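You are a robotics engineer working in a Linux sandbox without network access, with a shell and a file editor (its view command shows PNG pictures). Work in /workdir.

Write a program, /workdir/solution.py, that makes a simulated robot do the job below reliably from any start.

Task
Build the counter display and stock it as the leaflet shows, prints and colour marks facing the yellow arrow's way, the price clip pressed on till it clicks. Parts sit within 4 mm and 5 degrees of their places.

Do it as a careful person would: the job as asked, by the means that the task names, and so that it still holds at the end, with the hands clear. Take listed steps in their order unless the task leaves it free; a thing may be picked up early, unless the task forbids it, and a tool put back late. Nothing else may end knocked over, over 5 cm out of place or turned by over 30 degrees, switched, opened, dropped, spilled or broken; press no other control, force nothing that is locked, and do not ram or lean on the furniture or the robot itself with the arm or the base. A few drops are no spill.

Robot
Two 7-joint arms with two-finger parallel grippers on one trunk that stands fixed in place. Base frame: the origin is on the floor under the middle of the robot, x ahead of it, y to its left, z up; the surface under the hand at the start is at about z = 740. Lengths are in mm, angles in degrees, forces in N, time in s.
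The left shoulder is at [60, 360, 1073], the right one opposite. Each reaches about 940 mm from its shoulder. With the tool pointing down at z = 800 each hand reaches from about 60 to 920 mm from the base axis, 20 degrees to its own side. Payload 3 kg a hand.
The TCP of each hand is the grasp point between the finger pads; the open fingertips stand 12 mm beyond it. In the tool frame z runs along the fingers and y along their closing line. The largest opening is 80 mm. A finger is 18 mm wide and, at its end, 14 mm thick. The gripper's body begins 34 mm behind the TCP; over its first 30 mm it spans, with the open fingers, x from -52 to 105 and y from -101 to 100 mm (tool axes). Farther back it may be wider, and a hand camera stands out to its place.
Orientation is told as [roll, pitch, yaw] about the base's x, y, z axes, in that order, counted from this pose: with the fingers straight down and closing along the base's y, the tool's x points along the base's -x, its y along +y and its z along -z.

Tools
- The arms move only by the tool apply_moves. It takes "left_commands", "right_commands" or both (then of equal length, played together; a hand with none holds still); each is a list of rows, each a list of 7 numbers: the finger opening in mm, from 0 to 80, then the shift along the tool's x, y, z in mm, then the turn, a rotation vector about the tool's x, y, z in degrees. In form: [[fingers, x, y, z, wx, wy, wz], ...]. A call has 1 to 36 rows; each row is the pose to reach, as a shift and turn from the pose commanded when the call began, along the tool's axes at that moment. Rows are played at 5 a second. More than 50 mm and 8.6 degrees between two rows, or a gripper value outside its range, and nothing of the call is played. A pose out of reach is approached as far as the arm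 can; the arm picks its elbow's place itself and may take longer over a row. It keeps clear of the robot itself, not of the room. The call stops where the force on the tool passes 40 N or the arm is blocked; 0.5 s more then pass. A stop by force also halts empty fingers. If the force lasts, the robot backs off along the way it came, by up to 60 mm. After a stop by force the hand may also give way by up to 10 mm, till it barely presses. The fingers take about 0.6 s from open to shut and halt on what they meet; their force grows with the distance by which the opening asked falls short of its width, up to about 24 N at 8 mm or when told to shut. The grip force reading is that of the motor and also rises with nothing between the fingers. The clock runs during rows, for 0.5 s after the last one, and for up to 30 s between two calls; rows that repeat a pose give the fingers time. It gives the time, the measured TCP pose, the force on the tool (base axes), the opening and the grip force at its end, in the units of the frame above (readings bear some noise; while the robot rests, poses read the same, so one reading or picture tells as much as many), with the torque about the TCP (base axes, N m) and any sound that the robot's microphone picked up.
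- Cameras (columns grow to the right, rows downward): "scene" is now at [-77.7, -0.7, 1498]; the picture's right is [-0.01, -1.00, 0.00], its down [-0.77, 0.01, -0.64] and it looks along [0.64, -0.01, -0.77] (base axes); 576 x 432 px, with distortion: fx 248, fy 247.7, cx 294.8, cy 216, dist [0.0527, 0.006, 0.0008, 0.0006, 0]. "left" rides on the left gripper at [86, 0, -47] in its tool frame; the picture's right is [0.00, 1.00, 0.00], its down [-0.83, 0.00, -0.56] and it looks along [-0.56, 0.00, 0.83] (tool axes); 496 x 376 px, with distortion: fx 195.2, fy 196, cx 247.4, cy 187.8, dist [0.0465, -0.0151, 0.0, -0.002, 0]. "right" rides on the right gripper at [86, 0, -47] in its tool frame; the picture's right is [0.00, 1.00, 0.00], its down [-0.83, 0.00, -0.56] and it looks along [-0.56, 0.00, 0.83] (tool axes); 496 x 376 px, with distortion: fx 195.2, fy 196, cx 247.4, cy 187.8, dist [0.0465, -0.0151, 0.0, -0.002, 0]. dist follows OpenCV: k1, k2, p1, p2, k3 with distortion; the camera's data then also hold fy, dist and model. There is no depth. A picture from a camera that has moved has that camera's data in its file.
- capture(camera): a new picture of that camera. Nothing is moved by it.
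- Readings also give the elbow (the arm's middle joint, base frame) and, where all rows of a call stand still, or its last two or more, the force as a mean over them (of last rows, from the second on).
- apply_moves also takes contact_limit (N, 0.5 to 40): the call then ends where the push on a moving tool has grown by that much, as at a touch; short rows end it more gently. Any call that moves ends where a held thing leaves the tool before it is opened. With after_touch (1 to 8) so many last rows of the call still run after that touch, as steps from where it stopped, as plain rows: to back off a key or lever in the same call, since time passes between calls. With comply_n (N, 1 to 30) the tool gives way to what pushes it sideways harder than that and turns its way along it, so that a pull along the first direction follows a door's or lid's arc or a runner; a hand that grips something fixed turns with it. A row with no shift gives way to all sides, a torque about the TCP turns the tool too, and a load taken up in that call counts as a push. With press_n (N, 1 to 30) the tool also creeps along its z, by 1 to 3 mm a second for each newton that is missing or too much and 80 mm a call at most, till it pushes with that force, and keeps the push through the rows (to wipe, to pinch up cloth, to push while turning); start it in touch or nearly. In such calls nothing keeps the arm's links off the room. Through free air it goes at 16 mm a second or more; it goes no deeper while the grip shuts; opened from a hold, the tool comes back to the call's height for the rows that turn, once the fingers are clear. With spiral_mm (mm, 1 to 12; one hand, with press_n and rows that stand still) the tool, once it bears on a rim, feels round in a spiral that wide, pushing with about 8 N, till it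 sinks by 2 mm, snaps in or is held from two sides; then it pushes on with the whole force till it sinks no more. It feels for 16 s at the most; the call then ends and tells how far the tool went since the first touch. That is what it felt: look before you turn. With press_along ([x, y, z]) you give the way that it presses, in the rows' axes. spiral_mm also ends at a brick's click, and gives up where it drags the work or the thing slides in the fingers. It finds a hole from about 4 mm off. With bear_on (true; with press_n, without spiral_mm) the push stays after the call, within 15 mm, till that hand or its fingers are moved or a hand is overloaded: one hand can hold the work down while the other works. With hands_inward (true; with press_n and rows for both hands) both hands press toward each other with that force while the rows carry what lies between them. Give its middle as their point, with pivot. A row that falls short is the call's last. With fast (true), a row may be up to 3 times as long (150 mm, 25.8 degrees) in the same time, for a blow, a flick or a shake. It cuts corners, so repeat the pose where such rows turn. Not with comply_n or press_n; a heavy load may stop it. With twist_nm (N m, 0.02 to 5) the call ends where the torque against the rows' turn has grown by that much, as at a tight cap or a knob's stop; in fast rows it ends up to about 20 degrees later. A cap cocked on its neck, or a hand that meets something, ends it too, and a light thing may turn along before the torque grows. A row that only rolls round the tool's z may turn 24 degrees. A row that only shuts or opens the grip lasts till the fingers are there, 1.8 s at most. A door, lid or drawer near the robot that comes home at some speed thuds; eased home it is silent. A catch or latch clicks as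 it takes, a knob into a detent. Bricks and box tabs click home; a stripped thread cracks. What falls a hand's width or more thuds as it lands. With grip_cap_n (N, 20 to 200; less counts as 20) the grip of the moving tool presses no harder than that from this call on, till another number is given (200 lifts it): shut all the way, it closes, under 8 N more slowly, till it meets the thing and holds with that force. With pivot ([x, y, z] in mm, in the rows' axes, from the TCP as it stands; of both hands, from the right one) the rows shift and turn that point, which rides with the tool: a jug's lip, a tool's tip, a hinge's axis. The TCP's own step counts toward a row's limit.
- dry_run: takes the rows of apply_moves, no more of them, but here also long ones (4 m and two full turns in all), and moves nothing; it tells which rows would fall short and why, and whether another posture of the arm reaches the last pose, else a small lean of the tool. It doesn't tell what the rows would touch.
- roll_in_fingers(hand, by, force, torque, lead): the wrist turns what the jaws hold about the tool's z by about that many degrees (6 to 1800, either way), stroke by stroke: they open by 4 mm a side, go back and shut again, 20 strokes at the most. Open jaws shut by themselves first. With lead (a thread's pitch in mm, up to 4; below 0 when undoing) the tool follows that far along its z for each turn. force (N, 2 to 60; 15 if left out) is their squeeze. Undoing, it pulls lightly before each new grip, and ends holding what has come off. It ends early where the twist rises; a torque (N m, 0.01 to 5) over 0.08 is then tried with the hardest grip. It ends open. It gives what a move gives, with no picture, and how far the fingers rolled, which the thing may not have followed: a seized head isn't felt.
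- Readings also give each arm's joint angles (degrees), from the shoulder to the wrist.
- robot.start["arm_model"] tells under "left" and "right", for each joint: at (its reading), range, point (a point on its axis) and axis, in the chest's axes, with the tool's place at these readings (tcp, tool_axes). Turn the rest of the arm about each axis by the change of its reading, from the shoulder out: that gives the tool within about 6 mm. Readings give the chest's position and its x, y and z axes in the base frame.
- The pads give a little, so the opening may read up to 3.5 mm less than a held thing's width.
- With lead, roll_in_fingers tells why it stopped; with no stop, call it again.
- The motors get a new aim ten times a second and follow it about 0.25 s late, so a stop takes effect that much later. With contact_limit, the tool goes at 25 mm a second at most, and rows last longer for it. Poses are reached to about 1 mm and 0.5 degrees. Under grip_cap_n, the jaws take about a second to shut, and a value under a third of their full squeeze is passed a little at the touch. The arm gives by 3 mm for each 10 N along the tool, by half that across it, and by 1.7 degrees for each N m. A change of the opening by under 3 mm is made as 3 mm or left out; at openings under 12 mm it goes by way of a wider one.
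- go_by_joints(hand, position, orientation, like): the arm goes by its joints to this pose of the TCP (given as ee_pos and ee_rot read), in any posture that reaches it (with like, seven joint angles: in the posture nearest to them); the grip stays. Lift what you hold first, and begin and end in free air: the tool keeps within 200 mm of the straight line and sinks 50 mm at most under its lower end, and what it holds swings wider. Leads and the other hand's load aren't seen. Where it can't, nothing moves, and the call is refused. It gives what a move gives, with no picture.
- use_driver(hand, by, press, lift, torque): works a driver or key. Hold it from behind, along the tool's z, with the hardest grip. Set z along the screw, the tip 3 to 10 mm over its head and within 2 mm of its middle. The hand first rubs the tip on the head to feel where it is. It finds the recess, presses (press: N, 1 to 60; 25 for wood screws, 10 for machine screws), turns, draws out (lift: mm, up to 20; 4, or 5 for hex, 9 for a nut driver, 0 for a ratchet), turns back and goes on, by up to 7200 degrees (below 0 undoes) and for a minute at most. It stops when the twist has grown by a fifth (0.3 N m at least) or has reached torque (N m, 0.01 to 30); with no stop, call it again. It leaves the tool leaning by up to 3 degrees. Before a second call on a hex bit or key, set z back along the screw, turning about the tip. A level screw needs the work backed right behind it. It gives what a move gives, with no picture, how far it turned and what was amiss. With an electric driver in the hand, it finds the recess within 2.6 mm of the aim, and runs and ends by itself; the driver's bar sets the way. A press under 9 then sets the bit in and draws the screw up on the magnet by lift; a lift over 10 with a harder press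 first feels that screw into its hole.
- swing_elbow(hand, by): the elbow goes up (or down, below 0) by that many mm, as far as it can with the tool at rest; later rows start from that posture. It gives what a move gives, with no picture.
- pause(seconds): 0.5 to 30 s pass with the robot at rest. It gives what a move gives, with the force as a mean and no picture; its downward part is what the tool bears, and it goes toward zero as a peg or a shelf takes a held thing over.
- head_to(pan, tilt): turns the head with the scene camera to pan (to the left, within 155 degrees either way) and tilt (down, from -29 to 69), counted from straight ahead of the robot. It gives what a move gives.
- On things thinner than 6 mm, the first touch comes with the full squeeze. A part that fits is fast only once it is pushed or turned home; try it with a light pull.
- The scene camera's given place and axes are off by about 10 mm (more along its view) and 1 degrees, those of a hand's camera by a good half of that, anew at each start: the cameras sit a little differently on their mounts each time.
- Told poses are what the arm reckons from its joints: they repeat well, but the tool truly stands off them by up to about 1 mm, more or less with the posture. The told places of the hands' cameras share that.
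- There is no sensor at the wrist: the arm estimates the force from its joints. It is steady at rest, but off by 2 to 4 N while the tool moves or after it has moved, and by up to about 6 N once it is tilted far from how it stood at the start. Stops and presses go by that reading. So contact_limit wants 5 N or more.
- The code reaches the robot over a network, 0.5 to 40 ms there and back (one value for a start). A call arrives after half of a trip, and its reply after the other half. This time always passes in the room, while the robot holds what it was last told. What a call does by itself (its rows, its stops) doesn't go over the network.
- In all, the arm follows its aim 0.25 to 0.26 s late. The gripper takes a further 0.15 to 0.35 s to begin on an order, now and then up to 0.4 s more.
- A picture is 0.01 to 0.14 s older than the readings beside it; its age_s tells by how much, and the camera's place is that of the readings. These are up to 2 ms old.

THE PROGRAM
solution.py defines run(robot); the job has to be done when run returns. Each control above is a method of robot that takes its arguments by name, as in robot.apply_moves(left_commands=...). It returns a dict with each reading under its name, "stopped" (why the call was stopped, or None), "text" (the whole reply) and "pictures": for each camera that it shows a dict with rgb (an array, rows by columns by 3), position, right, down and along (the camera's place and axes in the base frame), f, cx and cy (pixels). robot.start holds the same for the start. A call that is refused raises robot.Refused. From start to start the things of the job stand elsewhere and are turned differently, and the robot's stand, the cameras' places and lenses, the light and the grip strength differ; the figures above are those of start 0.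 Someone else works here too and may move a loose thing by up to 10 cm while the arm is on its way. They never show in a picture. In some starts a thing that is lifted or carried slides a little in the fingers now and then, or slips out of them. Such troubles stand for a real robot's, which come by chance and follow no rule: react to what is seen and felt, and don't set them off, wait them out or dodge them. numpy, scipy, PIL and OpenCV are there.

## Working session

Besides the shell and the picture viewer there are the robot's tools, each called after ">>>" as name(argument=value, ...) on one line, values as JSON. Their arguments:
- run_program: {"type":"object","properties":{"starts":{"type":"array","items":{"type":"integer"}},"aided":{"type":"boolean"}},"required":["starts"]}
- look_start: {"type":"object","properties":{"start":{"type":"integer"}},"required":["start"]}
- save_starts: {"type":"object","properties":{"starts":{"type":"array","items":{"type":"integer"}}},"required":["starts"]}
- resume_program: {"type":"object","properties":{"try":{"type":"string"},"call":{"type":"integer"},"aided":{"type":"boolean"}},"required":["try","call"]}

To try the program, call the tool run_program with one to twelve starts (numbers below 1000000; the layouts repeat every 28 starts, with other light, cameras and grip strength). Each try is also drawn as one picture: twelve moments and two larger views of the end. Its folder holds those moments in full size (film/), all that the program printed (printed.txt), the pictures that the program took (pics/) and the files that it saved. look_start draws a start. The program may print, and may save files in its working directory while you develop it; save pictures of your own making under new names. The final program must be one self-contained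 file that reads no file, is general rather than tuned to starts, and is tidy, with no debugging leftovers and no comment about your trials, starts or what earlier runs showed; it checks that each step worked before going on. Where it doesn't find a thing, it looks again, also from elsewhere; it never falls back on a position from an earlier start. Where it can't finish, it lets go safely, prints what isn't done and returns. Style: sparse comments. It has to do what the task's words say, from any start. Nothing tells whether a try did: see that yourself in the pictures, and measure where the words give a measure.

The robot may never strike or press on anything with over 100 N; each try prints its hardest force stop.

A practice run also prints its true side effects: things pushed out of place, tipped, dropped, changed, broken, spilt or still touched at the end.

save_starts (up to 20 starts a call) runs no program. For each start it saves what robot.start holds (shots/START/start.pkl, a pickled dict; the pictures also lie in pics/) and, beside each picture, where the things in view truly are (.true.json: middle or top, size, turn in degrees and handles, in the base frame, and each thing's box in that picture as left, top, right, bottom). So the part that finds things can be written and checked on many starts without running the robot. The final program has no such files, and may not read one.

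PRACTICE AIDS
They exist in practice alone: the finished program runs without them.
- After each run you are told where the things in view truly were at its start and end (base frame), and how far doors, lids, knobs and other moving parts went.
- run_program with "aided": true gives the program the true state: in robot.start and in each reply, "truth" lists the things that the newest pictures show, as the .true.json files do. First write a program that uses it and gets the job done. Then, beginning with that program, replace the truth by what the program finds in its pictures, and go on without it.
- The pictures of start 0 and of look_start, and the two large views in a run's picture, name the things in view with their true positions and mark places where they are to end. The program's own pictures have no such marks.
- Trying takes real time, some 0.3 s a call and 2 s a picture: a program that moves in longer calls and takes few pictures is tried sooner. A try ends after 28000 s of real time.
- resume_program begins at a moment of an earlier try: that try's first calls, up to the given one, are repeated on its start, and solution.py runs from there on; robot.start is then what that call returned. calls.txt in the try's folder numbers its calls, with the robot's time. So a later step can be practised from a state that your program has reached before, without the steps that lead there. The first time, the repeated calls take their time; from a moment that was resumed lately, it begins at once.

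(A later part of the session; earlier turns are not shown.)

```bash
cd /workdir; cat src/a_geom.py src/b_models.py
```

```text
"""Builds the counter display and stocks it as its leaflet shows.

Every part is found by fitting a model of it to the hand cameras' pictures. A part's frame has x to
the right as a customer sees it, y to the back and z up. Lengths are in mm, angles in degrees.
"""
import collections
import copy
import functools
import itertools

import cv2
import numpy as np
from scipy.cluster.vq import kmeans2
from scipy.optimize import least_squares
from scipy.spatial.transform import Rotation

TABLE = 740.0
PLATE = 9.0
UP = np.array([0.0, 0.0, 1.0])


# ---------------------------------------------------------------- poses

def frame(x=0.0, y=0.0, z=0.0, yaw=0.0, pitch=0.0, roll=0.0):
    cr, cp, cy = np.cos(np.radians([roll, pitch, yaw]))
    sr, sp, sy = np.sin(np.radians([roll, pitch, yaw]))
    return np.array([[cy * cp, cy * sp * sr - sy * cr, cy * sp * cr + sy * sr, x],
                     [sy * cp, sy * sp * sr + cy * cr, sy * sp * cr - cy * sr, y],
                     [-sp, cp * sr, cp * cr, z],
                     [0.0, 0.0, 0.0, 1.0]])


DOWN = np.diag([-1.0, 1.0, -1.0, 1.0])


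def tool(x=0.0, y=0.0, z=0.0, yaw=0.0, pitch=0.0, roll=0.0):
    """A hand pose. Yaw is where its camera faces; with pitch the wrist leans that way."""
    return frame(x, y, z, yaw, pitch, roll) @ DOWN


def inv(pose):
    out = np.eye(4)
    out[:3, :3] = pose[:3, :3].T
    out[:3, 3] = -pose[:3, :3].T @ pose[:3, 3]
    return out


def apply(pose, points):
    return np.asarray(points, float) @ pose[:3, :3].T + pose[:3, 3]


def twist(vector):
    out = np.eye(4)
    out[:3, :3] = cv2.Rodrigues(np.radians(np.asarray(vector[3:], float)))[0]
    out[:3, 3] = vector[:3]
    return out


def untwist(pose):
    return np.r_[pose[:3, 3], Rotation.from_matrix(pose[:3, :3]).as_rotvec(degrees=True)]


def shifted(pose, by):
    out = pose.copy()
    out[:3, 3] += by
    return out


def raised(pose, by):
    return shifted(pose, by * UP)


def at_height(pose, z):
    return raised(pose, z - pose[2, 3])


def heading(vector):
    return float(np.degrees(np.arctan2(vector[1], vector[0])))


def wrap(angle):
    return (angle + 180.0) % 360.0 - 180.0


def apart(a, b):
    """Distance and angle between two poses."""
    step = untwist(inv(a) @ b)
    return np.linalg.norm(step[:3]), np.linalg.norm(step[3:])


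def between(a, b, share):
    return a @ twist(untwist(inv(a) @ b) * share)


# ---------------------------------------------------------------- shapes

COLOURS = {
    'table': (85, 105, 98), 'teal': (44, 102, 104), 'white': (210, 220, 205), 'card': (190, 198, 182),
    'plate': (102, 110, 118), 'wood': (138, 122, 90), 'flute': (74, 66, 52), 'red': (145, 48, 42),
    'pink': (200, 140, 156), 'green': (94, 158, 110), 'yellow': (200, 183, 60), 'hollow': (92, 95, 84),
    'slot': (28, 36, 34), 'clip': (175, 185, 178), 'price': (195, 183, 75), 'paper': (215, 225, 213),
    'hand': (90, 100, 100), 'label': (220, 232, 218), 'letters': (200, 165, 158)}
MATERIAL = {name: i for i, name in enumerate(COLOURS)}
PALETTE = np.array(list(COLOURS.values()), np.float32)


class Prism:
    """A convex outline drawn out along one axis."""

    def __init__(self, outline, axis, low, high, material, rim=None):
        outline = np.array(outline, float)
        count = len(outline)
        across = [i for i in range(3) if i != axis]
        self.corners = np.zeros((2 * count, 3))
        self.corners[:, across] = np.tile(outline, (2, 1))
        self.corners[:, axis] = np.repeat([low, high], count)
        side = np.roll(outline, -1, 0) - outline
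        out = side[:, ::-1] * [1, -1] / np.linalg.norm(side, axis=1)[:, None]
        out *= np.sign(((outline - outline.mean(0)) * out).sum(1))[:, None]
        self.normals = np.zeros((count + 2, 3))
        self.normals[:count, across] = out
        self.normals[count:, axis] = -1, 1
        self.offsets = np.r_[(out * outline).sum(1), -low, high]
        self.materials = np.array([MATERIAL[rim or material]] * count + [MATERIAL[material]] * 2)
        self.middle = self.corners.mean(0)
        self.radius = np.linalg.norm(self.corners - self.middle, axis=1).max()
        ring = np.arange(count)
        ahead = np.roll(ring, -1)
        self.round = count > 8
        self.edges = [(a, b, a, count) for a, b in zip(ring, ahead)]
        if high - low > 0.3:
            self.edges += [(a + count, b + count, a, count + 1) for a, b in zip(ring, ahead)]
            self.edges += [(b, b + count, a, b) for a, b in zip(ring, ahead)]
        else:
            self.edges = [(a, b, count, count + 1) for a, b in zip(ring, ahead)]

    def moved(self, pose):
        out = copy.copy(self)
        out.corners, out.middle = apply(pose, self.corners), apply(pose, self.middle)
        out.normals = self.normals @ pose[:3, :3].T
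        out.offsets = self.offsets + out.normals @ pose[:3, 3]
        return out


def rectangle(u0, u1, v0, v1):
    return [(u0, v0), (u1, v0), (u1, v1), (u0, v1)]


def circle(u, v, radius, count=24):
    angles = np.arange(count) * 2 * np.pi / count
    radius *= 1 + (np.pi / count) ** 2 / 3
    return np.c_[u + radius * np.cos(angles), v + radius * np.sin(angles)]


def box(x0, x1, y0, y1, z0, z1, material, axis=2, rim=None):
    spans = [sorted(s) for s in ((x0, x1), (y0, y1), (z0, z1))]
    along = spans.pop(axis)
    return Prism(rectangle(*spans[0], *spans[1]), axis, *along, material, rim)


def decal(outline, axis, level, material, layer=1):
    return Prism(outline, axis, level - 0.04 * layer, level + 0.04 * layer, material)


class Shape:
    """Prisms for what the cameras see, and blocks (x0, x1, y0, y1, z0, z1) for what a hand can hit."""

    def __init__(self, prisms, blocks=None):
        self.prisms = prisms
        if blocks is None:
            blocks = [np.c_[p.corners.min(0), p.corners.max(0)].ravel() for p in prisms]
            blocks = [b for b in blocks if (b[1::2] - b[::2]).min() > 0.5]
        blocks = np.array(blocks, float).reshape(-1, 3, 2)
        self.centres, self.halves = blocks.mean(2), abs(blocks[..., 1] - blocks[..., 0]) / 2
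        self.corners = np.vstack([p.corners for p in prisms])
        self.low, self.high = self.corners.min(0), self.corners.max(0)
        self.middle = (self.low + self.high) / 2
        self.radius = np.linalg.norm(self.high - self.middle)
        self.ends = np.array([p.corners[list(e[:2])] for p in prisms for e in p.edges])
        self.faces = np.array([p.normals[list(e[2:])] for p in prisms for e in p.edges])
        self.smooth = np.array([p.round and max(e[2:]) < len(p.normals) - 2 for p in prisms for e in p.edges])


Ball = collections.namedtuple('Ball', 'middle radius')


class Thing:
    def __init__(self, name, shape, pose):
        self.name, self.shape, self.pose = name, shape, pose

    @property
    def middle(self):
        return apply(self.pose, self.shape.middle)

    @property
    def corners(self):
        return apply(self.pose, self.shape.corners)

    @property
    def bounds(self):
        return Ball(self.middle, self.shape.radius)

    def at(self, pose):
        return Thing(self.name, self.shape, pose)


def cast(origin, rays, things):
    """Depth, thing, material and normal where unit rays first hit."""
    with np.errstate(divide='ignore', invalid='ignore'):
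        depth = np.where(rays[:, 2] < -1e-3, (TABLE - origin[2]) / rays[:, 2], 1e5)
        owner = np.full(len(rays), -1)
        material = np.full(len(rays), MATERIAL['table'])
        facing = np.tile(UP, (len(rays), 1))
        for number, thing in enumerate(things):
            start = apply(inv(thing.pose), origin)
            local = rays @ thing.pose[:3, :3]
            near = np.flatnonzero(passes(start, local, thing.shape))
            if not len(near):
                continue
            local = local[near]
            for prism in thing.shape.prisms:
                some = np.flatnonzero(passes(start, local, prism))
                if not len(some):
                    continue
                slope = local[some] @ prism.normals.T
                reach = (prism.offsets - prism.normals @ start) / (slope + 1e-12)
                entering = np.where(slope < 0, reach, -1e9)
                face, enter = entering.argmax(1), entering.max(1)
                leave = np.where(slope >= 0, reach, 1e9).min(1)
                hit = (enter < leave) & (enter > 0) & (enter < depth[near[some]])
                index, face = near[some[hit]], face[hit]
                depth[index], owner[index], material[index] = enter[hit], number, prism.materials[face]
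                facing[index] = prism.normals[face] @ thing.pose[:3, :3].T
    return depth, owner, material, facing


def passes(start, rays, body):
    to = body.middle - start
    gap = to @ to - body.radius ** 2
    return rays @ to > np.sqrt(gap) if gap > 0 else np.ones(len(rays), bool)


def blocks_of(things):
    centres = np.vstack([apply(t.pose, t.shape.centres) for t in things])
    axes = np.vstack([np.tile(t.pose[:3, :3], (len(t.shape.centres), 1, 1)) for t in things])
    return centres, axes, np.vstack([t.shape.halves for t in things])


def gap_between(first, second, far=40.0):
    """A lower bound of the distance between two sets of blocks; below zero they overlap."""
    (ca, ra, ha), (cb, rb, hb) = first, second
    ea, eb = (abs(ra) @ ha[..., None])[..., 0], (abs(rb) @ hb[..., None])[..., 0]
    i, j = np.nonzero((abs(ca[:, None] - cb) - ea[:, None] - eb).max(2) < far)
    if not len(i):
        return far
    a, b = ra[i].transpose(0, 2, 1), rb[j].transpose(0, 2, 1)
    axes = np.concatenate([a, b, np.cross(a[:, :, None], b[:, None]).reshape(-1, 9, 3)], 1)
    length = np.linalg.norm(axes, axis=2)
    gaps = (abs(axes @ (ca[i] - cb[j])[..., None]) - abs(axes @ ra[i]) @ ha[i][..., None]
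            - abs(axes @ rb[j]) @ hb[j][..., None])[..., 0]
    return min(far, np.where(length > 0.05, gaps / np.maximum(length, 0.05), -1e3).max(1).min())


# ---------------------------------------------------------------- the parts

SIDE = 111.5
FLOOR = 4.0
POCKETS = {'pink': -66.0, 'green': 0.0, 'yellow': 66.0}
STEPS = {'lip balm': (-68.5, 36.0), 'serum': (-19.5, 72.0), 'cream': (29.5, 108.0)}
SIZES = {'cream': (36.0, 26.0, 84.0), 'serum': (28.0, 28.0, 78.0), 'lip balm': (22.0, 22.0, 72.0)}


def base_shape(w=117.8, d=110.2, h=36.0, wall=3.2, floor=3.0, inner=104.7, lining=2.6, stop=-82.5,
               arrow=-8.6, point=-59.0, half=30.0):
    parts = [box(-w, w, -d, d, 0, floor, 'teal'), box(-w, w, -d, wall - d, floor, h, 'teal'),
             box(-w, w, d - wall, d, floor, h, 'teal'),
             decal([(-half, arrow), (half, arrow), (0, point)], 2, floor, 'yellow')]
    for s in (-1, 1):
        parts += [box(s * (w - wall), s * w, wall - d, d - wall, floor, h, 'teal'),
                  box(s * inner, s * (inner + lining), wall - d, d - wall, floor, h, 'white'),
                  box(s * (inner + lining), s * (w - wall), wall - d, stop, floor, h, 'teal'),
                  box(s * (inner + lining), s * (w - wall), stop, d - wall, floor, h - 8, 'slot')]
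    return Shape(parts, [(-w, w, -d, d, 0, floor), (-w, w, -d, wall - d, 0, h), (-w, w, d - wall, d, 0, h),
                         (-w, -inner, -d, d, 0, h), (inner, w, -d, d, 0, h)])


def wing_shape(front=-93.1, back=93.9, post=54.1, behind=72.9, top=200.0, ledge=89.0, slot=2.7, low=170.0,
               deep=64.0, tab=10.0, rise=26.0, step=24.5):
    outlines = [rectangle(post, behind, 0, low), rectangle(post, 63.5 - slot, low, top),
                rectangle(63.5 + slot, behind, low, top), rectangle(behind, back, 0, deep),
                rectangle(behind, 82.5 - slot, deep, ledge), rectangle(82.5 + slot, back, deep, ledge)]
    for y, z in STEPS.values():
        outlines += [rectangle(front if z < 40 else y - step, post if z > 100 else y + 49 - step, 0, z),
                     [(y - tab, z), (y + tab, z), (y + tab, z + rise - 5), (y + tab - 2.5, z + rise),
                      (y - tab + 2.5, z + rise), (y - tab, z + rise - 5)]]
    return Shape([Prism(o, 0, -2, 2, 'teal', 'flute') for o in outlines])


def slotted(height, slot, material, w=123.0, gap=2.4):
    outlines = [rectangle(-w, w, slot, height), rectangle(gap - SIDE, SIDE - gap, 0, slot),
                rectangle(-w, -SIDE - gap, 0, slot), rectangle(SIDE + gap, w, 0, slot)]
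    return [Prism(o, 1, -2, 2, material, 'flute') for o in outlines]


def brace_shape(top=56.0, slot=24.0, w=123.0):
    return Shape(slotted(top, slot, 'wood', w))


def header_shape(top=100.0, slot=24.0, w=123.0, notch=92.0, left=63.0, right=87.0, bar=30.0, low=6.0, high=24.0):
    parts = slotted(notch, slot, 'card', w)
    parts += [Prism(rectangle(a, b, notch, top), 1, -2, 2, 'card', 'flute') for a, b in ((-w, left), (right, w))]
    parts += [decal(rectangle(x - bar, x + bar, low, high), 1, -2, colour) for colour, x in POCKETS.items()]
    return Shape(parts)


def topper_shape(r=27.8, face=-5.4, thick=3.0, back=5.5, w=10.0, roof=-2.0, under=-7.0, foot=-25.0, lip=3.0):
    return Shape([Prism(circle(0, 0, r, 32), 1, face, face + thick, 'red'),
                  box(-w, w, face + thick, back, under, roof, 'red'), box(-w, w, back - lip, back, foot, under, 'red'),
                  decal(rectangle(-18, 18, -10, 10), 1, face, 'letters')],
                 [(-r, r, face, face + thick, -14, 14), (-14, 14, face, face + thick, -r, r),
                  (-21, 21, face, face + thick, -21, 21), (-w, w, face, back, foot, roof)])


def clip_shape(w=55.0, face=-5.3, back=5.3, plate=3.1, lip=3.1, roof=3.0, drop=23.0, short=14.5):
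    return Shape([box(-w, w, face, face + plate, -drop, 0, 'clip'), box(-w, w, face + plate, back - lip, -roof, 0, 'clip'),
                  box(-w, w, back - lip, back, -short, 0, 'clip'),
                  decal(rectangle(2 - w, w - 2, 2 - drop, -2), 1, face, 'price')])


@functools.cache
def tier_shape(kind, squash=1.0, w=123.0, h=26.0, play=0.8, mark=24.0, slot=3.0):
    d, band, long = 23 * squash, -17.3 * squash, 11 * squash
    width, depth, _ = SIZES[kind]
    parts = [box(-w, w, -d, d, 0, h, 'white')]
    parts += [decal(rectangle(x - slot, x + slot, -long, long), 2, h, 'hollow') for x in (-SIDE, SIDE)]
    for colour, x in POCKETS.items():
        u, v = width / 2 + play, (depth / 2 + play) * squash
        parts += [decal(circle(x, 0, u) * [1, squash] if kind == 'serum' else rectangle(x - u, x + u, -v, v), 2, h, 'hollow'),
                  decal(rectangle(x - mark, x + mark, -d, band), 2, h, colour),
                  decal(rectangle(x - mark, x + mark, 0, h), 1, -d, colour)]
    return Shape(parts)


def carton_shape(kind, colour, share=0.415, foot=0.325, strip=4.5):
    width, depth, height = SIZES[kind]
    u, v = width * share, depth / 2
    return Shape([box(-width / 2, width / 2, -v, v, 0, height, colour),
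                  decal(rectangle(-u, u, height * foot, height), 1, -v, 'label'),
                  decal(circle(0, height * 0.825, width * 0.19, 12), 1, -v, colour, 2),
                  decal(rectangle(-u, u, -v, strip - v), 2, height, 'label')])


def bottle_shape(colour, r=13.8, low=29.6, high=44.4, neck=52.4, cap=8.9, top=77.8):
    rings = [(r, 0, low, colour), (r, low, high, 'label'), (r, high, neck, colour), (cap, neck, top, 'label')]
    return Shape([Prism(circle(0, 0, radius), 2, z0, z1, material) for radius, z0, z1, material in rings],
                 [(-r, r, -r, r, 0, neck), (-cap, cap, -cap, cap, neck, top)])


def goods_shape(kind, colour):
    return bottle_shape(colour) if kind == 'serum' else carton_shape(kind, colour)


CARD_SLOTS = {'brace': -35.0, 'header': 0.0, 'near wing': 35.0, 'far wing': 70.0}


def rack_shape(w=139.5, front=-129.7, back=100.0, fin=-90.0, thick=2.0, left=-5.0, right=115.0, high=25.7,
               stand=-80.0, tall=29.0, comb=50.0, wide=8.0, teeth=15.0):
    parts = [box(-w, w, front, back, -PLATE, 0, 'plate'), box(left, right, fin - thick, fin + thick, 0, high, 'wood'),
             box(stand - 30, stand + 30, fin - thick, fin + thick, 0, tall, 'wood')]
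    slots = [-52.0, *CARD_SLOTS.values(), 87.0]
    for x in (-comb, comb):
        parts += [box(x - wide, x + wide, a + 2.5, b - 2.5, 0, teeth, 'wood') for a, b in zip(slots, slots[1:])]
    return Shape(parts)


def tray_shape(w=145.0, front=-160.0, back=169.0, u=140.0, near=-155.0, far=-45.0, h=12.0):
    return Shape([box(-w, w, front, back, -PLATE, 0, 'plate'), box(-u, u, near, far, 0, h, 'wood')])


def leaflet_shape():
    return Shape([box(-211.7, 211.7, 0, 3, 0, 304, 'paper').moved(frame(0, 0, 5, roll=-30.7))],
                 [(-215, 215, y, 200, y * 1.684, y * 1.684 + 26) for y in np.arange(0, 156, 12.0)])


def joined(*parts):
    """One shape of several, each given with its pose."""
    return Shape([prism.moved(pose) for shape, pose in parts for prism in shape.prisms])


@functools.cache
def forearm_shape(length):
    return Shape([box(-60, length + 60, -75, 75, -70, 70, 'hand')])


PALM = [(-23, 23, -102, 102, -70, -34), (-28, 28, -99, 99, -125, -70), (-53, -23, -18, 18, -84, -44),
        (-50, 50, -50, 50, -190, -110), (-62, 62, -100, 100, -150, -118), (-70, 70, -70, 70, -290, -190),
        (23, 80, -7, 7, -100, -68), (70, 114, -19, 19, -86, -47)]


@functools.cache
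def palm_shape():
    return Shape([box(*b, 'hand') for b in PALM])


@functools.cache
def hand_shape(opening):
    """A hand with its wrist and camera, in the tool's frame."""
    parts, blocks = palm_shape().prisms[:6], PALM[:]
    y = opening / 2
    for s in (-1, 1):
        parts += [box(-9, 9, s * y, s * (y + 14), -7, 12, 'hand'),
                  Prism([(s * (y + a), z) for a, z in ((6, -7), (15, -7), (27, -34), (12, -34))], 0, -11, 11, 'hand')]
        blocks += [(-9, 9, s * y, s * (y + 14), -5, 12), (-10, 10, s * y, s * (y + 17), -13, -5),
                   (-11, 11, s * (y + 5), s * (y + 22), -23, -13), (-11, 11, s * (y + 5), s * (y + 27), -34, -23)]
    return Shape(parts, blocks)
```

```bash
cd /workdir; cat src/c_vision.py src/d_search.py
```

```text
# ---------------------------------------------------------------- pictures

def light(facing):
    return 0.56 + 0.44 * np.clip(facing[..., 2], -0.3, 1)


def shade(material, facing):
    return PALETTE[material] * light(facing)[..., None]


def camera_pose(picture):
    left, _, right = np.linalg.svd(np.array([picture['right'], picture['down'], picture['along']], float).T)
    pose = np.eye(4)
    pose[:3, :3], pose[:3, 3] = left @ right, picture['position']
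    return pose


class View:
    """A picture with its camera's pose and the hands that stood in front of it."""

    def __init__(self, picture, camera, mount, hands):
        self.told = camera_pose(picture)
        self.pose = self.told @ mount
        self.camera, self.hands = camera, hands
        self.focal = np.array([picture['f'], picture.get('fy', picture['f'])])
        self.centre = np.array([picture['cx'], picture['cy']])
        self.lens = np.array(picture.get('dist', np.zeros(5)), float)
        self.image = np.asarray(picture['rgb'], np.float32)
        self.size = np.array(self.image.shape[1::-1])
        self.image = self.image * self.gain()

    def gain(self):
        """Brings the table top to its usual colour."""
        pixels = np.mgrid[4:self.size[0]:6, 4:self.size[1]:6].reshape(2, -1).T
        rays = self.rays(pixels)
        depth, owner, _, _ = cast(self.pose[:3, 3], rays, self.hands)
        x, y, _ = (self.pose[:3, 3] + rays * depth[:, None]).T
        seen = cv2.blur(self.image, (3, 3))[pixels[:, 1], pixels[:, 0]] + 1
        table = PALETTE[MATERIAL['table']]
        tint = np.log(seen / table)
        level = tint.mean(1)
        tint -= level[:, None]
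        weight = (owner < 0) & (x > 200) & (x < 1000) & (abs(y) < 750) & (level > -0.9) & (level < 0.45)
        if weight.sum() < 30:
            return np.ones(3, np.float32)
        tint, level = tint[weight], level[weight]
        tries = tint[::max(1, len(tint) // 150)]
        votes = np.exp(-((tint[:, None] - tries) ** 2).sum(2) / 0.002).sum(0) * np.exp(-(tries ** 2).sum(1) / 0.06)
        close = ((tint - tries[votes.argmax()]) ** 2).sum(1) < 0.003
        return np.exp(-np.median(tint[close], 0) - np.percentile(level[close], 60)).astype(np.float32)

    def distort(self, xy):
        k1, k2, p1, p2, k3 = self.lens
        x, y = xy[..., 0], xy[..., 1]
        r = np.minimum(x * x + y * y, 3.5)
        return np.stack([x * k + 2 * p1 * x * y + p2 * (r + 2 * x * x),
                         y * k + 2 * p2 * x * y + p1 * (r + 2 * y * y)], -1)

    def project(self, points, pose=None):
        local = apply(inv(self.pose if pose is None else pose), points)
        xy = np.where(local[..., 2:] > 8, local[..., :2] / np.maximum(local[..., 2:], 8), 9.0)
        return self.distort(np.clip(xy, -9, 9)) * self.focal + self.centre

    def rays(self, pixels):
        seen = (pixels - self.centre) / self.focal
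        xy = seen.copy()
        for _ in range(5):
            xy += seen - self.distort(xy)
        rays = np.c_[xy, np.ones(len(xy))] @ self.pose[:3, :3].T
        return rays / np.linalg.norm(rays, axis=1)[:, None]

    def inside(self, pixels, border=2):
        return ((pixels >= border) & (pixels <= self.size - 1 - border)).all(-1)

    def sample(self, pixels, image=None):
        pixels = np.ascontiguousarray(pixels, np.float32)
        return cv2.remap(self.image if image is None else image, pixels, None, cv2.INTER_CUBIC,
                         borderMode=cv2.BORDER_REPLICATE)


class Edges:
    """Points on the edges that some things should show in a view, and the steps in colour found near them."""

    PITCH = 0.5

    def __init__(self, view, things, others, radius, spacing=3.5):
        self.view = view
        eye = view.pose[:3, 3]
        found = [self.points_of(thing, eye, spacing) for thing in things]
        owner = np.concatenate([np.full(len(f[0]), i) for i, f in enumerate(found)])
        local, along, edge, share = (np.concatenate([f[i] for f in found]) for i in range(4))
        points = np.vstack([apply(t.pose, f[0]) for t, f in zip(things, found)])
        pixels = view.project(points)
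        tangent = view.project(points + 0.5 * along) - pixels
        normal = tangent[:, ::-1] * [1, -1] / (np.linalg.norm(tangent, axis=1)[:, None] + 1e-9)
        keep = np.flatnonzero(view.inside(pixels, 5))
        probes = pixels[keep] + np.array([0, -0.9, 0.9, -3, 3])[:, None, None] * normal[keep]
        depth, body, material, facing = (a.reshape(5, len(keep), *a.shape[1:]) for a in cast(
            eye, view.rays(probes.reshape(-1, 2)), [*things, *others, *view.hands]))
        before, after = self.colours(probes, body, material, facing)
        step = np.linalg.norm(after - before, axis=1)
        good = ((depth[0] > np.linalg.norm(points[keep] - eye, axis=1) - 0.8) & (step > 22)
                & (material != MATERIAL['hand']).all(0))
        keep, before, after, step = keep[good], before[good], after[good], step[good]
        order = np.unique(np.c_[np.round(pixels[keep] / 0.8), owner[keep]], axis=0, return_index=True)[1]
        keep, before, after, step = keep[order], before[order], after[order], step[order]
        self.owner, self.local, self.pixels, self.normal = owner[keep], local[keep], pixels[keep], normal[keep]
        self.edge, self.share = edge[keep], share[keep]
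        self.find_steps(before, after, step, radius)

    def colours(self, probes, body, material, facing):
        """The colours to expect on both sides of each point: a face is as bright as it looks near its edges."""
        usual = light(facing[1:3])
        if not probes.size:
            return PALETTE[material[1:3]]
        key = ((body * 32 + material) * 125 + (np.rint(2 * facing) + 2) @ [25, 5, 1]).ravel()
        face = np.unique(key, return_inverse=True)[1].reshape(body.shape)
        seen, own = self.view.sample(probes[3:]), PALETTE[material[3:]]
        level = np.clip(seen.sum(-1) / own.sum(-1), 0.3, 1.25)
        weight = likeness(seen, own * level[..., None], 0.2) * (face[3:] == face[1:3])
        total, count = (np.bincount(face[3:].ravel(), w.ravel(), face.max() + 1)[face[1:3]] for w in (weight * level, weight))
        return PALETTE[material[1:3]] * ((total + 2 * usual) / (count + 2))[..., None]

    def points_of(self, thing, eye, spacing):
        shape = thing.shape
        start, span = shape.ends[:, 0], shape.ends[:, 1] - shape.ends[:, 0]
        to_eye = apply(inv(thing.pose), eye) - start
        front = (shape.faces @ to_eye[..., None])[..., 0] > 0
        ends = np.clip(self.view.project(apply(thing.pose, shape.ends)), -300, 800)
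        length = np.linalg.norm(ends[:, 1] - ends[:, 0], axis=1)
        counts = np.where(np.where(shape.smooth, front[:, 0] != front[:, 1], front.any(1)),
                          np.floor(length / spacing + np.arange(len(length)) * 0.618 % 1), 0).astype(int)
        edge = np.repeat(np.arange(len(counts)), counts)
        share = (np.arange(len(edge)) - np.repeat(np.cumsum(counts) - counts, counts) + 0.5) / counts[edge]
        along = span[edge] / np.linalg.norm(span[edge], axis=1)[:, None]
        return start[edge] + share[:, None] * span[edge], along @ thing.pose[:3, :3].T, edge, share

    def find_steps(self, before, after, step, radius):
        half = int(np.ceil(radius / self.PITCH)) + 6
        offsets = np.arange(-half, half + 1) * self.PITCH
        self.offsets = offsets[5:-5]
        if not len(step):
            self.strength = self.place = np.zeros((0, len(self.offsets)))
            return
        line = self.pixels[:, None] + offsets[:, None] * self.normal[:, None]
        aside = self.normal[:, None, ::-1] * [1, -1]
        profile = sum(self.view.sample(line + k * aside) for k in (-1, 0, 1)) / 3
        way = (after - before) / step[:, None]
        slope = cv2.filter2D((profile @ way[..., None])[..., 0].astype(np.float32), -1,
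                             np.array([[-0.25, -0.5, 0, 0.5, 0.25]], np.float32))
        left, peak, right = slope[:, 4:-6], slope[:, 5:-5], slope[:, 6:-4]
        alike = likeness(profile[:, 2:-8], before[:, None]) * likeness(profile[:, 8:-2], after[:, None])
        strength = np.clip((peak - 2.5) / (0.2 * step[:, None] + 2), 0, 1) * (0.25 + 0.75 * np.sqrt(alike))
        self.strength = np.where((peak > left) & (peak >= right) & self.view.inside(line[:, 5:-5]), strength, 0)
        self.place = self.offsets + self.PITCH * np.clip(
            (right - left) / (2 * np.maximum(2 * peak - left - right, 1e-3)), -0.5, 0.5)


def likeness(seen, expected, tolerance=0.3):
    """How well colours agree, mostly by their tint."""
    ratio = np.log((np.maximum(seen, 0) + 15) / (expected + 15))
    level = ratio.mean(-1)
    return np.exp(-((ratio - level[..., None]) ** 2).sum(-1) / tolerance ** 2 - (level / 0.9) ** 2)


class Free:
    """A small motion that a fit may give to things or views: about one frame, or each about its own."""

    def __init__(self, members, sigma, about=None):
        self.members, self.about = list(members), about
        self.axes = np.flatnonzero(sigma)
        self.sigma = np.array(sigma, float)[self.axes]
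        self.value = np.zeros(6)
        self.spread = np.array(sigma, float)

    def move(self, pose, value):
        if self.about is None:
            return pose @ twist(value)
        return self.about @ twist(value) @ inv(self.about) @ pose


def on_table(things, shift, turn, about=None):
    return Free(things, [shift, shift, 0, 0, 0, turn], frame(*(things[0].middle if about is None else about)))


def fit(views, things, frees, others=(), radii=(8, 3), tries=400):
    """Moves the frees' members till the things' edges lie on the pictures'. Gives each thing's support."""
    others = [t for t in others if t not in things]
    first = {m: m.pose for m in [*views, *things, *(m for f in frees for m in f.members)]}
    slots = np.cumsum([0] + [len(f.axes) for f in frees])
    sigma = np.concatenate([f.sigma for f in frees] + [[]])

    def pose_of(member, state):
        pose = first[member]
        for free, start in zip(frees, slots):
            if member in free.members:
                value = np.zeros(6)
                value[free.axes] = (state * sigma)[start:start + len(free.axes)]
                pose = free.move(pose, value)
        return pose

    def slopes(edges, state):
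        out = np.zeros((len(edges.owner), len(state)))
        for number in np.unique(edges.owner):
            rows, thing = np.flatnonzero(edges.owner == number), things[number]
            for free, start in zip(frees, slots):
                if thing in free.members or edges.view in free.members:
                    for k in range(start, start + len(free.axes)):
                        nudged = state.copy()
                        nudged[k] += 0.02 / sigma[k]
                        pixels = edges.view.project(apply(pose_of(thing, nudged), edges.local[rows]),
                                                    pose_of(edges.view, nudged))
                        out[rows, k] = ((pixels - edges.pixels[rows]) * edges.normal[rows]).sum(1) * sigma[k] / 0.02
        return out

    state = np.zeros(len(sigma))
    for stage, radius in enumerate(radii):
        sets = [Edges(view, things, others, radius, 5 if radius > 6 else 3.5) for view in views]
        strength, place = np.vstack([e.strength for e in sets]), np.vstack([e.place for e in sets])
        jacobian = np.vstack([slopes(e, state) for e in sets])
        starts = [np.zeros(len(state))]
        if stage == 0 and tries and len(state) and len(strength):
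            starts += promising(jacobian, strength, tries)
        step, match, information = max((settle(jacobian, strength, place, state, s, radius) for s in starts),
                                       key=lambda r: r[1].sum() - 2 * ((state + r[0]) ** 2).sum())
        state = state + step
        for member in first:
            member.pose = pose_of(member, state)
    spread = np.sqrt(np.diag(np.linalg.inv(information))) * sigma
    for free, start in zip(frees, slots):
        free.value[free.axes] = (state * sigma)[start:start + len(free.axes)]
        free.spread[free.axes] = spread[start:start + len(free.axes)]
    owner = np.concatenate([e.owner for e in sets])
    return {t: (match[owner == i].sum() / ((owner == i).sum() + 3), int((owner == i).sum()))
            for i, t in enumerate(things)}


def promising(jacobian, strength, tries):
    """The few random steps that bring most edges near a step in colour."""
    some = slice(None, None, 1 + len(strength) // 500)
    wide = cv2.blur(cv2.dilate(strength[some].astype(np.float32), np.ones((1, 5))), (3, 1))
    wide = np.pad(wide, ((0, 0), (1, 1)))
    random = np.random.default_rng(0)
    steps = random.normal(size=(tries, jacobian.shape[1]))
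    for scale in (0.3, 0.12, 0):
        index = np.clip(np.rint(steps @ jacobian[some].T / Edges.PITCH) + wide.shape[1] // 2, 0, wide.shape[1] - 1)
        best = steps[np.argsort(-wide[np.arange(len(wide)), index.astype(int)].sum(1))[:8]]
        steps = np.vstack([best, np.repeat(best, tries // 16, 0)
                           + scale * random.normal(size=(tries // 16 * 8, best.shape[1]))])
    return list(best[[0, 4]])


def settle(jacobian, strength, place, state, step, radius):
    order = np.argsort(-strength, axis=1)[:, :5]
    strength, place = np.take_along_axis(strength, order, 1), np.take_along_axis(place, order, 1)
    information = np.eye(len(state))
    for width in np.r_[np.geomspace(1.5 if step.any() else radius / 2, 0.6, 7), 0.6, 0.6, 0.6]:
        weight = strength * np.exp(-0.5 * ((place - (jacobian @ step)[:, None]) / width) ** 2)
        total = weight.sum(1)
        goal = (weight * place).sum(1) / (total + 1e-9)
        weighted = jacobian * (total / (total + 0.25) / (width ** 2 + 0.6))[:, None]
        information = weighted.T @ jacobian + np.eye(len(state))
        step = np.linalg.solve(information, weighted.T @ goal - state)
    near = np.exp(-0.5 * ((place - (jacobian @ step)[:, None]) / 0.8) ** 2)
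    return step, (strength * near).max(1, initial=0), information


# ---------------------------------------------------------------- finding things

def lying(shape, *turns):
    """The poses in which a shape lies on a level top, for some (pitch, roll)."""
    poses = [frame(0, 0, 0, 0, pitch, roll) for pitch, roll in turns]
    return [raised(pose, -apply(pose, shape.corners)[:, 2].min()) for pose in poses]


def spread_out(points, count):
    """The numbers of about so many points that stand for all of them."""
    middles = kmeans2(points, min(int(count) + 2, len(points)), minit='++', seed=0)[0]
    return np.linalg.norm(points - middles[:, None], axis=2).argmin(1)


@functools.cache
def surface(shape):
    """Points that stand for a shape's outside: place, normal times area, and material."""
    body = Thing('', shape, frame(0, 0, 9000))
    random = np.random.default_rng(0)
    out = []
    for axis, sign in itertools.product(range(3), (-1, 1)):
        normal = sign * np.eye(3)[axis]
        aims = random.uniform(shape.low, shape.high, (1500, 3)) + 9000 * UP
        eye = body.middle + 8000 * normal
        rays = (aims - eye) / np.linalg.norm(aims - eye, axis=1)[:, None]
        depth, owner, material, _ = cast(eye, rays, [body])
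        area = np.delete(shape.high - shape.low, axis).prod() / len(rays)
        for kind in np.unique(material[owner == 0]):
            hits = np.flatnonzero((owner == 0) & (material == kind))
            some = spread_out(aims[hits] * (1 - abs(normal)), np.sqrt(len(hits) * area) * 14 / min(shape.radius, 130))
            some = hits[some]
            out += [np.r_[eye + depth[i] * rays[i] - 9000 * UP, normal * area * len(hits) / len(some), kind]
                    for i in some]
    out = np.array(out)
    return out[:, :3], out[:, 3:6], out[:, 6].astype(int)


def agreement(seen, expected):
    """As likeness, for logarithms of colours, and less forgiving of what is too bright."""
    ratio = seen - expected
    level = ratio.mean(-1)
    tint = (ratio * ratio).sum(-1) - 3 * level * level
    return np.exp(-tint / 0.045 - (level / np.where(level > 0, 0.55, 0.8)) ** 2)


def logarithm(colours):
    return np.log(np.maximum(colours, 0) + 15).astype(np.float32)


class Evidence:
    """A view, and how far the things known so far account for its pixels."""

    def __init__(self, view, known, stride=2):
        self.view, self.stride, self.eye = view, stride, view.pose[:3, 3]
        self.pixels = np.mgrid[0:view.size[0]:stride, 0:view.size[1]:stride].reshape(2, -1).T
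        self.rows = len(range(0, view.size[1], stride))
        self.rays = view.rays(self.pixels)
        self.logs = logarithm(cv2.GaussianBlur(view.image, (0, 0), 0.7))
        self.seen = self.logs[self.pixels[:, 1], self.pixels[:, 0]]
        self.depth, _, material, facing = cast(self.eye, self.rays, [*known, *view.hands])
        self.known = agreement(self.seen, logarithm(shade(material, facing)))
        hands = (material == MATERIAL['hand']).reshape(-1, self.rows).astype(np.uint8)
        self.depth[cv2.dilate(hands, np.ones((5, 5))).ravel() > 0] = 0

    def gain(self, thing, keep=False):
        """How many more pixels are accounted for with this thing, and how many it covers."""
        index = np.flatnonzero(passes(self.eye, self.rays, thing.bounds))
        depth, owner, material, facing = cast(self.eye, self.rays[index], [thing])
        front = (owner == 0) & (depth < self.depth[index] + 0.5)
        index = index[front]
        fits = agreement(self.seen[index], logarithm(shade(material[front], facing[front])))
        gained = float((fits - self.known[index]).sum())
        if keep:
            self.depth[index], self.known[index] = depth[front], fits
        return np.array([gained, len(index)]) * self.stride ** 2

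    def cells(self, pixels):
        pixels = np.clip(np.rint(pixels), 0, self.view.size - 1).astype(int) // self.stride
        return pixels[..., 0] * self.rows + pixels[..., 1]

    def guess(self, shape, poses):
        """A quick gain for many poses of a shape."""
        points, areas, materials = surface(shape)
        turn = poses[:, :3, :3].transpose(0, 2, 1)
        points, areas = points @ turn + poses[:, None, :3, 3], areas @ turn
        to_eye = self.eye - points
        distance = np.linalg.norm(to_eye, axis=2)
        size = (areas * to_eye).sum(2) / distance ** 3 * self.view.focal.prod()
        pose, point = np.nonzero(size > 0)
        pixels = np.rint(self.view.project(points[pose, point])).astype(int)
        inside = self.view.inside(pixels, 0)
        pose, point, pixels = pose[inside], point[inside], pixels[inside]
        cell = self.cells(pixels)
        areas = areas[pose, point]
        expected = logarithm(shade(materials[point], areas / np.linalg.norm(areas, axis=1)[:, None]))
        gain = agreement(self.logs[pixels[:, 1], pixels[:, 0]], expected) - self.known[cell] - 0.1
        return np.bincount(pose, gain * size[pose, point] * (distance[pose, point] < self.depth[cell] + 6), len(poses))


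def candidates(evidence, shape, keys, rests, floor, near, reach, count=4, seeds=1500):
    """The likeliest poses of a shape within reach of a point, grown from stray pixels of its key materials."""
    random = np.random.default_rng(1)
    points, _, materials = surface(shape)
    rests = np.array(rests)

    def poses_of(states):
        x, y, yaw, rest = states.T
        poses = rests[rest.astype(int)]
        spin = np.tile(np.eye(4), (len(states), 1, 1))
        spin[:, :3, :3] = Rotation.from_euler('z', yaw[:, None], degrees=True).as_matrix()
        spin[:, :3, 3] = np.c_[x, y, floor(states[:, :2])]
        spin[:, :2, 3] -= (spin[:, :2, :3] @ (poses[:, :3] @ np.r_[shape.middle, 1])[..., None])[..., 0]
        return spin @ poses

    def scores(states):
        poses = poses_of(states)
        return sum(e.guess(shape, poses) for e in evidence) - 1e6 * (np.hypot(*(states[:, :2] - near[:2]).T) > reach)

    found = []
    for e, key in itertools.product(evidence, keys):
        colour = logarithm(PALETTE[MATERIAL[key]] * 0.75)
        weight = np.maximum(agreement(e.seen, colour) - e.known - 0.15, 0) * (e.depth > 0) * (e.rays[:, 2] < -0.2)
        if not weight.any():
            continue
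        rays = e.rays[random.choice(len(weight), 8 * seeds, p=weight / weight.sum(dtype=float))]
        states = np.c_[np.tile(near[:2], (len(rays), 1)), random.uniform(-180, 180, len(rays)),
                       random.integers(len(rests), size=len(rays))]
        poses = poses_of(states)
        spots = random.choice(points[materials == MATERIAL[key]], len(rays))
        spots = (poses[:, :3, :3] @ spots[..., None])[..., 0] + poses[:, :3, 3]
        states[:, :2] += (e.eye + rays * ((spots[:, 2] - e.eye[2]) / rays[:, 2])[:, None] - spots)[:, :2]
        found.append(states[np.hypot(*(states[:, :2] - near[:2]).T) < reach][:seeds // len(evidence)])
    states = np.vstack(found + [np.zeros((0, 4))])
    if not len(states):
        return []
    size = min(shape.radius, 90)
    for keep, spread in ((40, 1.0), (30, 0.7), (20, 0.45), (14, 0.3), (12, 0.2), (10, 0.12)):
        states = distinct(states, scores(states), size * 0.3, 25, keep)
        trials = np.repeat(states[:, None], 24, 1)
        trials[:, 1:, :3] += random.normal(size=(len(states), 23, 3)) * spread * [size * 0.2, size * 0.2, 16]
        trials[:, 1:4, :3] = states[:, None, :3] + np.outer([90, 180, 270], [0, 0, 1])
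        trials[:, 4:7, 3] = random.integers(len(rests), size=(len(states), 3))
        states = trials.reshape(-1, 4)
    return list(poses_of(distinct(states, scores(states), size * 0.3, 25, count)))


def distinct(states, scores, shift, turn, count):
    states = states[np.argsort(-scores)]
    out = []
    while len(states) and len(out) < count:
        out.append(states[0])
        step = states - states[0]
        states = states[(np.hypot(*step[:, :2].T) > shift) | (abs(wrap(step[:, 2])) > turn) | (step[:, 3] != 0)]
    return np.array(out)
```

```bash
cd /workdir; cat src/e_arm.py src/f_cell.py
```

```text
# ---------------------------------------------------------------- the arms

CAMERA = np.array([86.0, 0.0, -47.0])
CAMERA_DIP = 56.0


class Arm:
    """One arm: its kinematics, its latest readings and what it holds."""

    def __init__(self, name, start):
        self.name, self.side = name, 1 if name == 'left' else -1
        model = start['arm_model'][name]
        chest, rest = np.eye(4), np.eye(4)
        chest[:3, :3], chest[:3, 3] = np.array(start['chest axes']).T, start['chest position']
        rest[:3, :3], rest[:3, 3] = np.array(model['tool_axes']).T, model['tcp']
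        self.rest, self.zero = chest @ rest, np.array(model['at'])
        self.points, self.axes = apply(chest, model['point']), np.array(model['axis']) @ chest[:3, :3].T
        self.axes /= np.linalg.norm(self.axes, axis=1)[:, None]
        self.cross = np.cross(np.eye(3), self.axes[:, None])
        self.low, self.high = np.array(model['range']).T
        self.shoulder = self.points[0]
        self.mount = np.eye(4)
        self.held = self.grip = None
        self.asked = start[f'{name}_grip_width']
        self.read(start)
        self.aim, self.moves = self.pose, 0
        self.camera = inv(self.pose) @ camera_pose(start['pictures'][name])

    def read(self, reply):
        self.settle(tool(*reply[f'{self.name}_ee_pos'], *reply[f'{self.name}_ee_rot'][::-1]))
        self.joints = np.array(reply[f'{self.name}_joint angles'], float)
        self.opening = reply[f'{self.name}_grip_width']
        self.force = np.array(reply[f'{self.name}_wrist_force'], float)

    def settle(self, pose):
        self.pose = pose
        if self.held:
            self.held.pose = pose @ self.grip

    def hand(self, pose=None, opening=None):
        opening = self.opening if opening is None else opening
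        return Thing(self.name, hand_shape(round(opening)), self.pose if pose is None else pose)

    def links(self, joints):
        """The tool's pose and each joint's point and axis."""
        angle = np.radians(joints - self.zero)[:, None, None]
        turns = np.tile(np.eye(4), (7, 1, 1))
        turns[:, :3, :3] += np.sin(angle) * self.cross + (1 - np.cos(angle)) * self.cross @ self.cross
        turns[:, :3, 3] = self.points - (turns[:, :3, :3] @ self.points[..., None])[..., 0]
        for i in range(1, 7):
            turns[i] = turns[i - 1] @ turns[i]
        spin = turns[:, :3, :3]
        return (turns[6] @ self.rest, (spin @ self.points[..., None])[..., 0] + turns[:, :3, 3],
                (spin @ self.axes[..., None])[..., 0])

    def forearm(self, joints):
        _, points, _ = self.links(joints)
        span = points[4] - points[3]
        length = np.linalg.norm(span)
        return Thing('forearm', forearm_shape(round(length)),
                     frame(*points[3], heading(span), -np.degrees(np.arcsin(span[2] / length))))

    def angles(self, pose):
        """Yaw, pitch and roll of a hand pose, with the yaw wound as the last joint can take it."""
        roll, pitch, yaw = Rotation.from_matrix((pose @ DOWN)[:3, :3]).as_euler('xyz', degrees=True)
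        middle = heading(apply(pose, [0, 0, -150]) - self.shoulder) - 45 * self.side
        return np.array([middle + wrap(yaw - middle), pitch, roll])

    def posture(self, pose):
        """Joint angles that reach the pose with the elbow up, or None, and how strained they are."""
        ahead = heading(apply(pose, [0, 0, -150]) - self.shoulder)
        joints = np.array([-self.side * ahead, 15, 0, 110, 0, 60, self.side * (self.angles(pose)[0] - ahead)], float)
        for _ in range(40):
            now, points, axes = self.links(joints)
            error = np.r_[(pose[:3, 3] - now[:3, 3]) / 300,
                          cv2.Rodrigues(pose[:3, :3] @ now[:3, :3].T)[0].ravel()]
            near = np.exp((self.low - joints) / 9), np.exp((joints - self.high) / 9)
            if np.abs(error).max() < 0.002:
                return joints, float((near[0] + near[1]).sum() * 4 + (joints[2] / 70) ** 2 + (joints[4] / 110) ** 2)
            jacobian = np.r_[np.cross(axes, now[:3, 3] - points).T / 300, axes.T]
            ease = 1 / (1 + 12 * (near[0] + near[1]))
            inverse = (jacobian * ease).T @ np.linalg.inv((jacobian * ease) @ jacobian.T + 1e-3 * np.eye(6))
            wish = 0.25 * (near[0] - near[1]) - 0.2 * np.radians(joints) * [0, 0, 1, 0, 0, 0, 0]
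            step = np.degrees(inverse @ (error - jacobian @ wish) + wish)
            joints = np.clip(joints + step * min(1, 25 / np.abs(step).max()), self.low + 3, self.high - 3)
        return None, np.inf

    def steps(self, poses, length, turn):
        """The way through some poses, cut into steps no longer than these."""
        out = []
        for start, end in zip(poses, poses[1:]):
            first, last = self.angles(start), self.angles(end)
            count = int(np.ceil(max(np.linalg.norm(end[:3, 3] - start[:3, 3]) / length,
                                    np.abs(last - first).sum() / turn, 1e-3)))
            out += [tool(*(start[:3, 3] + s * (end[:3, 3] - start[:3, 3])), *(first + s * (last - first)))
                    for s in np.arange(1, count + 1) / count]
        return out


def watching(target, distance, azimuth, dip):
    """The hand pose whose camera looks at the target."""
    pose = tool(0, 0, 0, azimuth, dip - CAMERA_DIP)
    return shifted(pose, target - distance * frame(0, 0, 0, azimuth, dip)[:3, 0] - apply(pose, CAMERA))


# ---------------------------------------------------------------- moving about

WORKTOP = Thing('table', Shape([box(100, 1500, -1200, 1200, -80, 0, 'table')]), frame(0, 0, TABLE))


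class Trouble(Exception):
    """A step can't go on as planned."""


class Cell:
    """The robot, the things known to be around it, and ways of moving among them."""

    def __init__(self, robot):
        self.robot = robot
        self.left, self.right = self.arms = [Arm(name, robot.start) for name in ('left', 'right')]
        self.things = []
        self.sounds = []

    def other(self, arm):
        return self.right if arm is self.left else self.left

    def note(self, reply):
        self.sounds += [line for line in reply['text'].split('\n') if line.startswith('heard')]
        for arm in self.arms:
            arm.read(reply)
        return reply['stopped']

    def rows(self, arm, poses):
        rows, last = [], np.zeros(3)
        for pose in poses:
            row = untwist(inv(arm.aim) @ pose)
            around = row[3:] * (1 - 360 / max(np.linalg.norm(row[3:]), 1e-6))
            last = min(row[3:], around, key=lambda turn: np.linalg.norm(turn - last))
            rows.append([float(v) for v in (arm.asked, *row[:3], *last)])
        return {f'{arm.name}_commands': rows}

    def move(self, arm, *poses, step=45.0, rest=1, bearing=False, **options):
        """Goes straight from pose to pose. Gives why it stopped, if it did."""
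        way = []
        for start, end in zip([arm.aim, *poses], poses):
            way += arm.steps([start, end], step, 8.0) + [end] * rest
        while way:
            count = sum(1 for _ in itertools.takewhile(lambda pose: apart(arm.aim, pose)[1] < 150, way[:36]))
            part, way = way[:count], way[count:]
            stopped = self.note(self.robot.apply_moves(**self.rows(arm, part), **options))
            shift, turn = apart(part[-1], arm.pose)
            if stopped or (not bearing and (shift > 4 or turn > 2.5)):
                arm.aim, arm.moves = arm.pose, 0
                return stopped or 'fell short'
            # The pose commanded is not told, so it is tracked, and in free air drawn toward the pose measured.
            arm.moves += not bearing
            arm.aim = part[-1] if bearing else between(part[-1], arm.pose, max(0.2, 1 / arm.moves))
        return None

    def fingers(self, arm, opening):
        arm.asked = opening
        self.note(self.robot.apply_moves(**self.rows(arm, [arm.aim] * 2)))

    def in_reach(self, arm, poses):
        way = arm.steps([arm.aim, *poses], 2000, 70)
        return 'fall short' not in self.robot.dry_run(**self.rows(arm, way[:36]))['text']

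    def obstacles(self, *without):
        return blocks_of([WORKTOP] + [t for t in self.things if t not in without])

    def body(self, arm):
        return [arm.hand(), arm.forearm(arm.joints)] + [arm.held] * bool(arm.held)

    def clearance(self, arm, poses, obstacles, opening=None, load=None, enough=-np.inf):
        """The least gap of a hand and its load, a (thing, grip), on the way through some poses."""
        least, skip = np.inf, 0
        for pose in [poses[0], *arm.steps(poses, 5.0, 2.0)]:
            skip -= 1
            if skip < 0:
                moving = [arm.hand(pose, opening)] + ([load[0].at(pose @ load[1])] if load else [])
                gap = gap_between(blocks_of(moving), obstacles)
                least, skip = min(least, gap), int((gap - 12) / 8)
                if least < enough:
                    break
        return least

    def routes(self, arm, start, goal, obstacles, opening=None, load=None):
        """Free ways between two poses: straight, or up, across and down."""
        def gap(*poses, enough=-np.inf):
            return self.clearance(arm, poses, obstacles, opening, load, enough)

        first, last = gap(start) - 0.6, gap(goal) - 0.6
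        need = min(14, first, last)
        if (need > 7 or apart(start, goal)[0] < 25) and gap(start, goal, enough=need) >= need:
            yield [goal]
        for height in np.arange(max(start[2, 3], goal[2, 3]) + 5, 1290, 30):
            up, over = at_height(start, height), at_height(goal, height)
            if gap(up, over, enough=14) < 14:
                continue
            if gap(start, up, enough=min(3, first)) < min(3, first) or gap(goal, over, enough=min(3, last)) < min(3, last):
                return
            if all(arm.posture(pose)[0] is not None for pose in arm.steps([up, up, over], 90, 45)):
                yield [up, over, goal]
            middle = arm.steps([up, over], np.linalg.norm((up - over)[:3, 3]) / 1.9 + 1, 400)[0]
            out = (middle[:3, 3] - arm.shoulder) * [1, 1, 0]
            middle = shifted(middle, out * (480 / np.linalg.norm(out) - 1))
            if gap(up, middle, over, enough=14) >= 14:
                yield [up, middle, over, goal]

    def travel(self, arm, goal, **options):
        """Takes a hand, with what it holds, to a pose by a free way."""
        other = self.other(arm)
        self.make_room(arm, [goal])
        for remedy in (None, self.park, self.raise_elbow):
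            if remedy:
                remedy(other if remedy == self.park else arm)
            things = [WORKTOP, *(t for t in self.things if t not in (arm.held, other.held)), *self.body(other)]
            load = arm.held and (arm.held, arm.grip)
            for way in itertools.islice(self.routes(arm, arm.aim, goal, blocks_of(things), load=load), 4):
                if self.in_reach(arm, way):
                    stopped = self.move(arm, *way, **options)
                    if not stopped:
                        return
                    if stopped != 'fell short':
                        raise Trouble(f'the {arm.name} hand was stopped on its way: {stopped}')
                    break
        raise Trouble(f'there is no free way for the {arm.name} hand')

    def raise_elbow(self, arm):
        try:
            self.note(self.robot.swing_elbow(hand=arm.name, by=200))
        except self.robot.Refused:
            pass

    def make_room(self, arm, poses):
        """Parks the other arm if it is near these poses."""
        other = self.other(arm)
        mine = [arm.hand(pose, 80) for pose in poses] + [arm.held.at(pose @ arm.grip) for pose in poses if arm.held]
        mine += [arm.forearm(joints) for joints, _ in map(arm.posture, poses) if joints is not None]
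        if gap_between(blocks_of(mine), blocks_of(self.body(other))) < 18:
            self.park(other)

    def park(self, arm):
        """Takes an empty hand out of the way and straightens its arm's posture."""
        goal = tool(470, 440 * arm.side, 1130)
        if arm.held or apart(arm.aim, goal)[0] < 10:
            return
        things = blocks_of([WORKTOP, *self.things, *self.body(self.other(arm))])
        for way in itertools.islice(self.routes(arm, arm.aim, goal, things), 4):
            if self.in_reach(arm, way) and not self.move(arm, *way):
                break
        if arm.pose[2, 3] > 1100 and arm.pose[1, 3] * arm.side > 330 and self.twisted(arm):
            try:
                self.note(self.robot.go_by_joints(hand=arm.name, position=goal[:3, 3].tolist(), orientation=[0, 0, 0],
                                                  like=arm.posture(goal)[0].tolist()))
                arm.aim, arm.moves = arm.pose, 0
            except self.robot.Refused:
                pass

    def twisted(self, arm):
        return abs(arm.joints[2]) > 35

    def picture(self, arm):
        picture = self.robot.capture(camera=arm.name)['pictures'][arm.name]
        other = self.other(arm)
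        arm.settle(camera_pose(picture) @ inv(arm.camera))
        return View(picture, arm.name, arm.mount, [arm.hand(), other.hand(), other.forearm(other.joints)])

    def viewpoints(self, arm, points, distance, azimuth=None, dip=55, either=False, extra=(), keep_off=()):
        """Free hand poses that show these points, the best first. Extra things count as being there."""
        target = (points.min(0) + points.max(0)) / 2
        extra = list(extra)
        there = [t for t in self.things if t.name not in [e.name for e in extra]] + extra
        obstacles = blocks_of([WORKTOP, *there, *keep_off])
        options = []
        for turn, down, far in itertools.product(range(0, 360, 15), (20, 30, 42, 55, 68, 80), (1.0, 1.2, 1.45, 1.75, 2.1)):
            off = 0 if azimuth is None else abs(wrap(turn - azimuth))
            off = min(off, 180 - off) if either else off
            options.append(((off / 45) ** 2 + ((down - dip) / 30) ** 2 + 2.5 * (far - 1), turn, down, far))
        found = []
        for cost, turn, down, far in sorted(options):
            if len(found) > 5 and cost > found[2][0]:
                break
            pose = watching(target, distance * far, turn, down)
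            joints, strain = arm.posture(pose)
            hand = arm.hand(pose, 80)
            if strain > 2 or gap_between(blocks_of([hand, arm.forearm(joints)]), obstacles) < 22:
                continue
            eye = apply(pose, CAMERA)
            span = np.linalg.norm(points - eye, axis=1)
            rays = (points - eye) / span[:, None]
            local = rays @ frame(0, 0, 0, turn, down)[:3, :3]
            shown = (abs(local[:, 1:]) < local[:, :1] * [1.15, 0.87]).all(1) & (cast(eye, rays, [*there, hand])[0] > span - 5)
            found.append((cost + strain + 7 * (1 - shown.mean()) + apart(arm.aim, pose)[1] / 400, pose))
            found.sort(key=lambda option: option[0])
        return [pose for _, pose in found]

    def look(self, arm, points, distance, **wishes):
        """A picture of these points from a good place."""
        for pose in self.viewpoints(arm, np.asarray(points), distance, **wishes)[:4]:
            try:
                if arm.asked < 80:
                    self.fingers(arm, 80)
                self.travel(arm, pose, rest=2)
                return self.picture(arm)
            except Trouble:
                continue
        raise Trouble(f'the {arm.name} hand finds no place to look from')
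```

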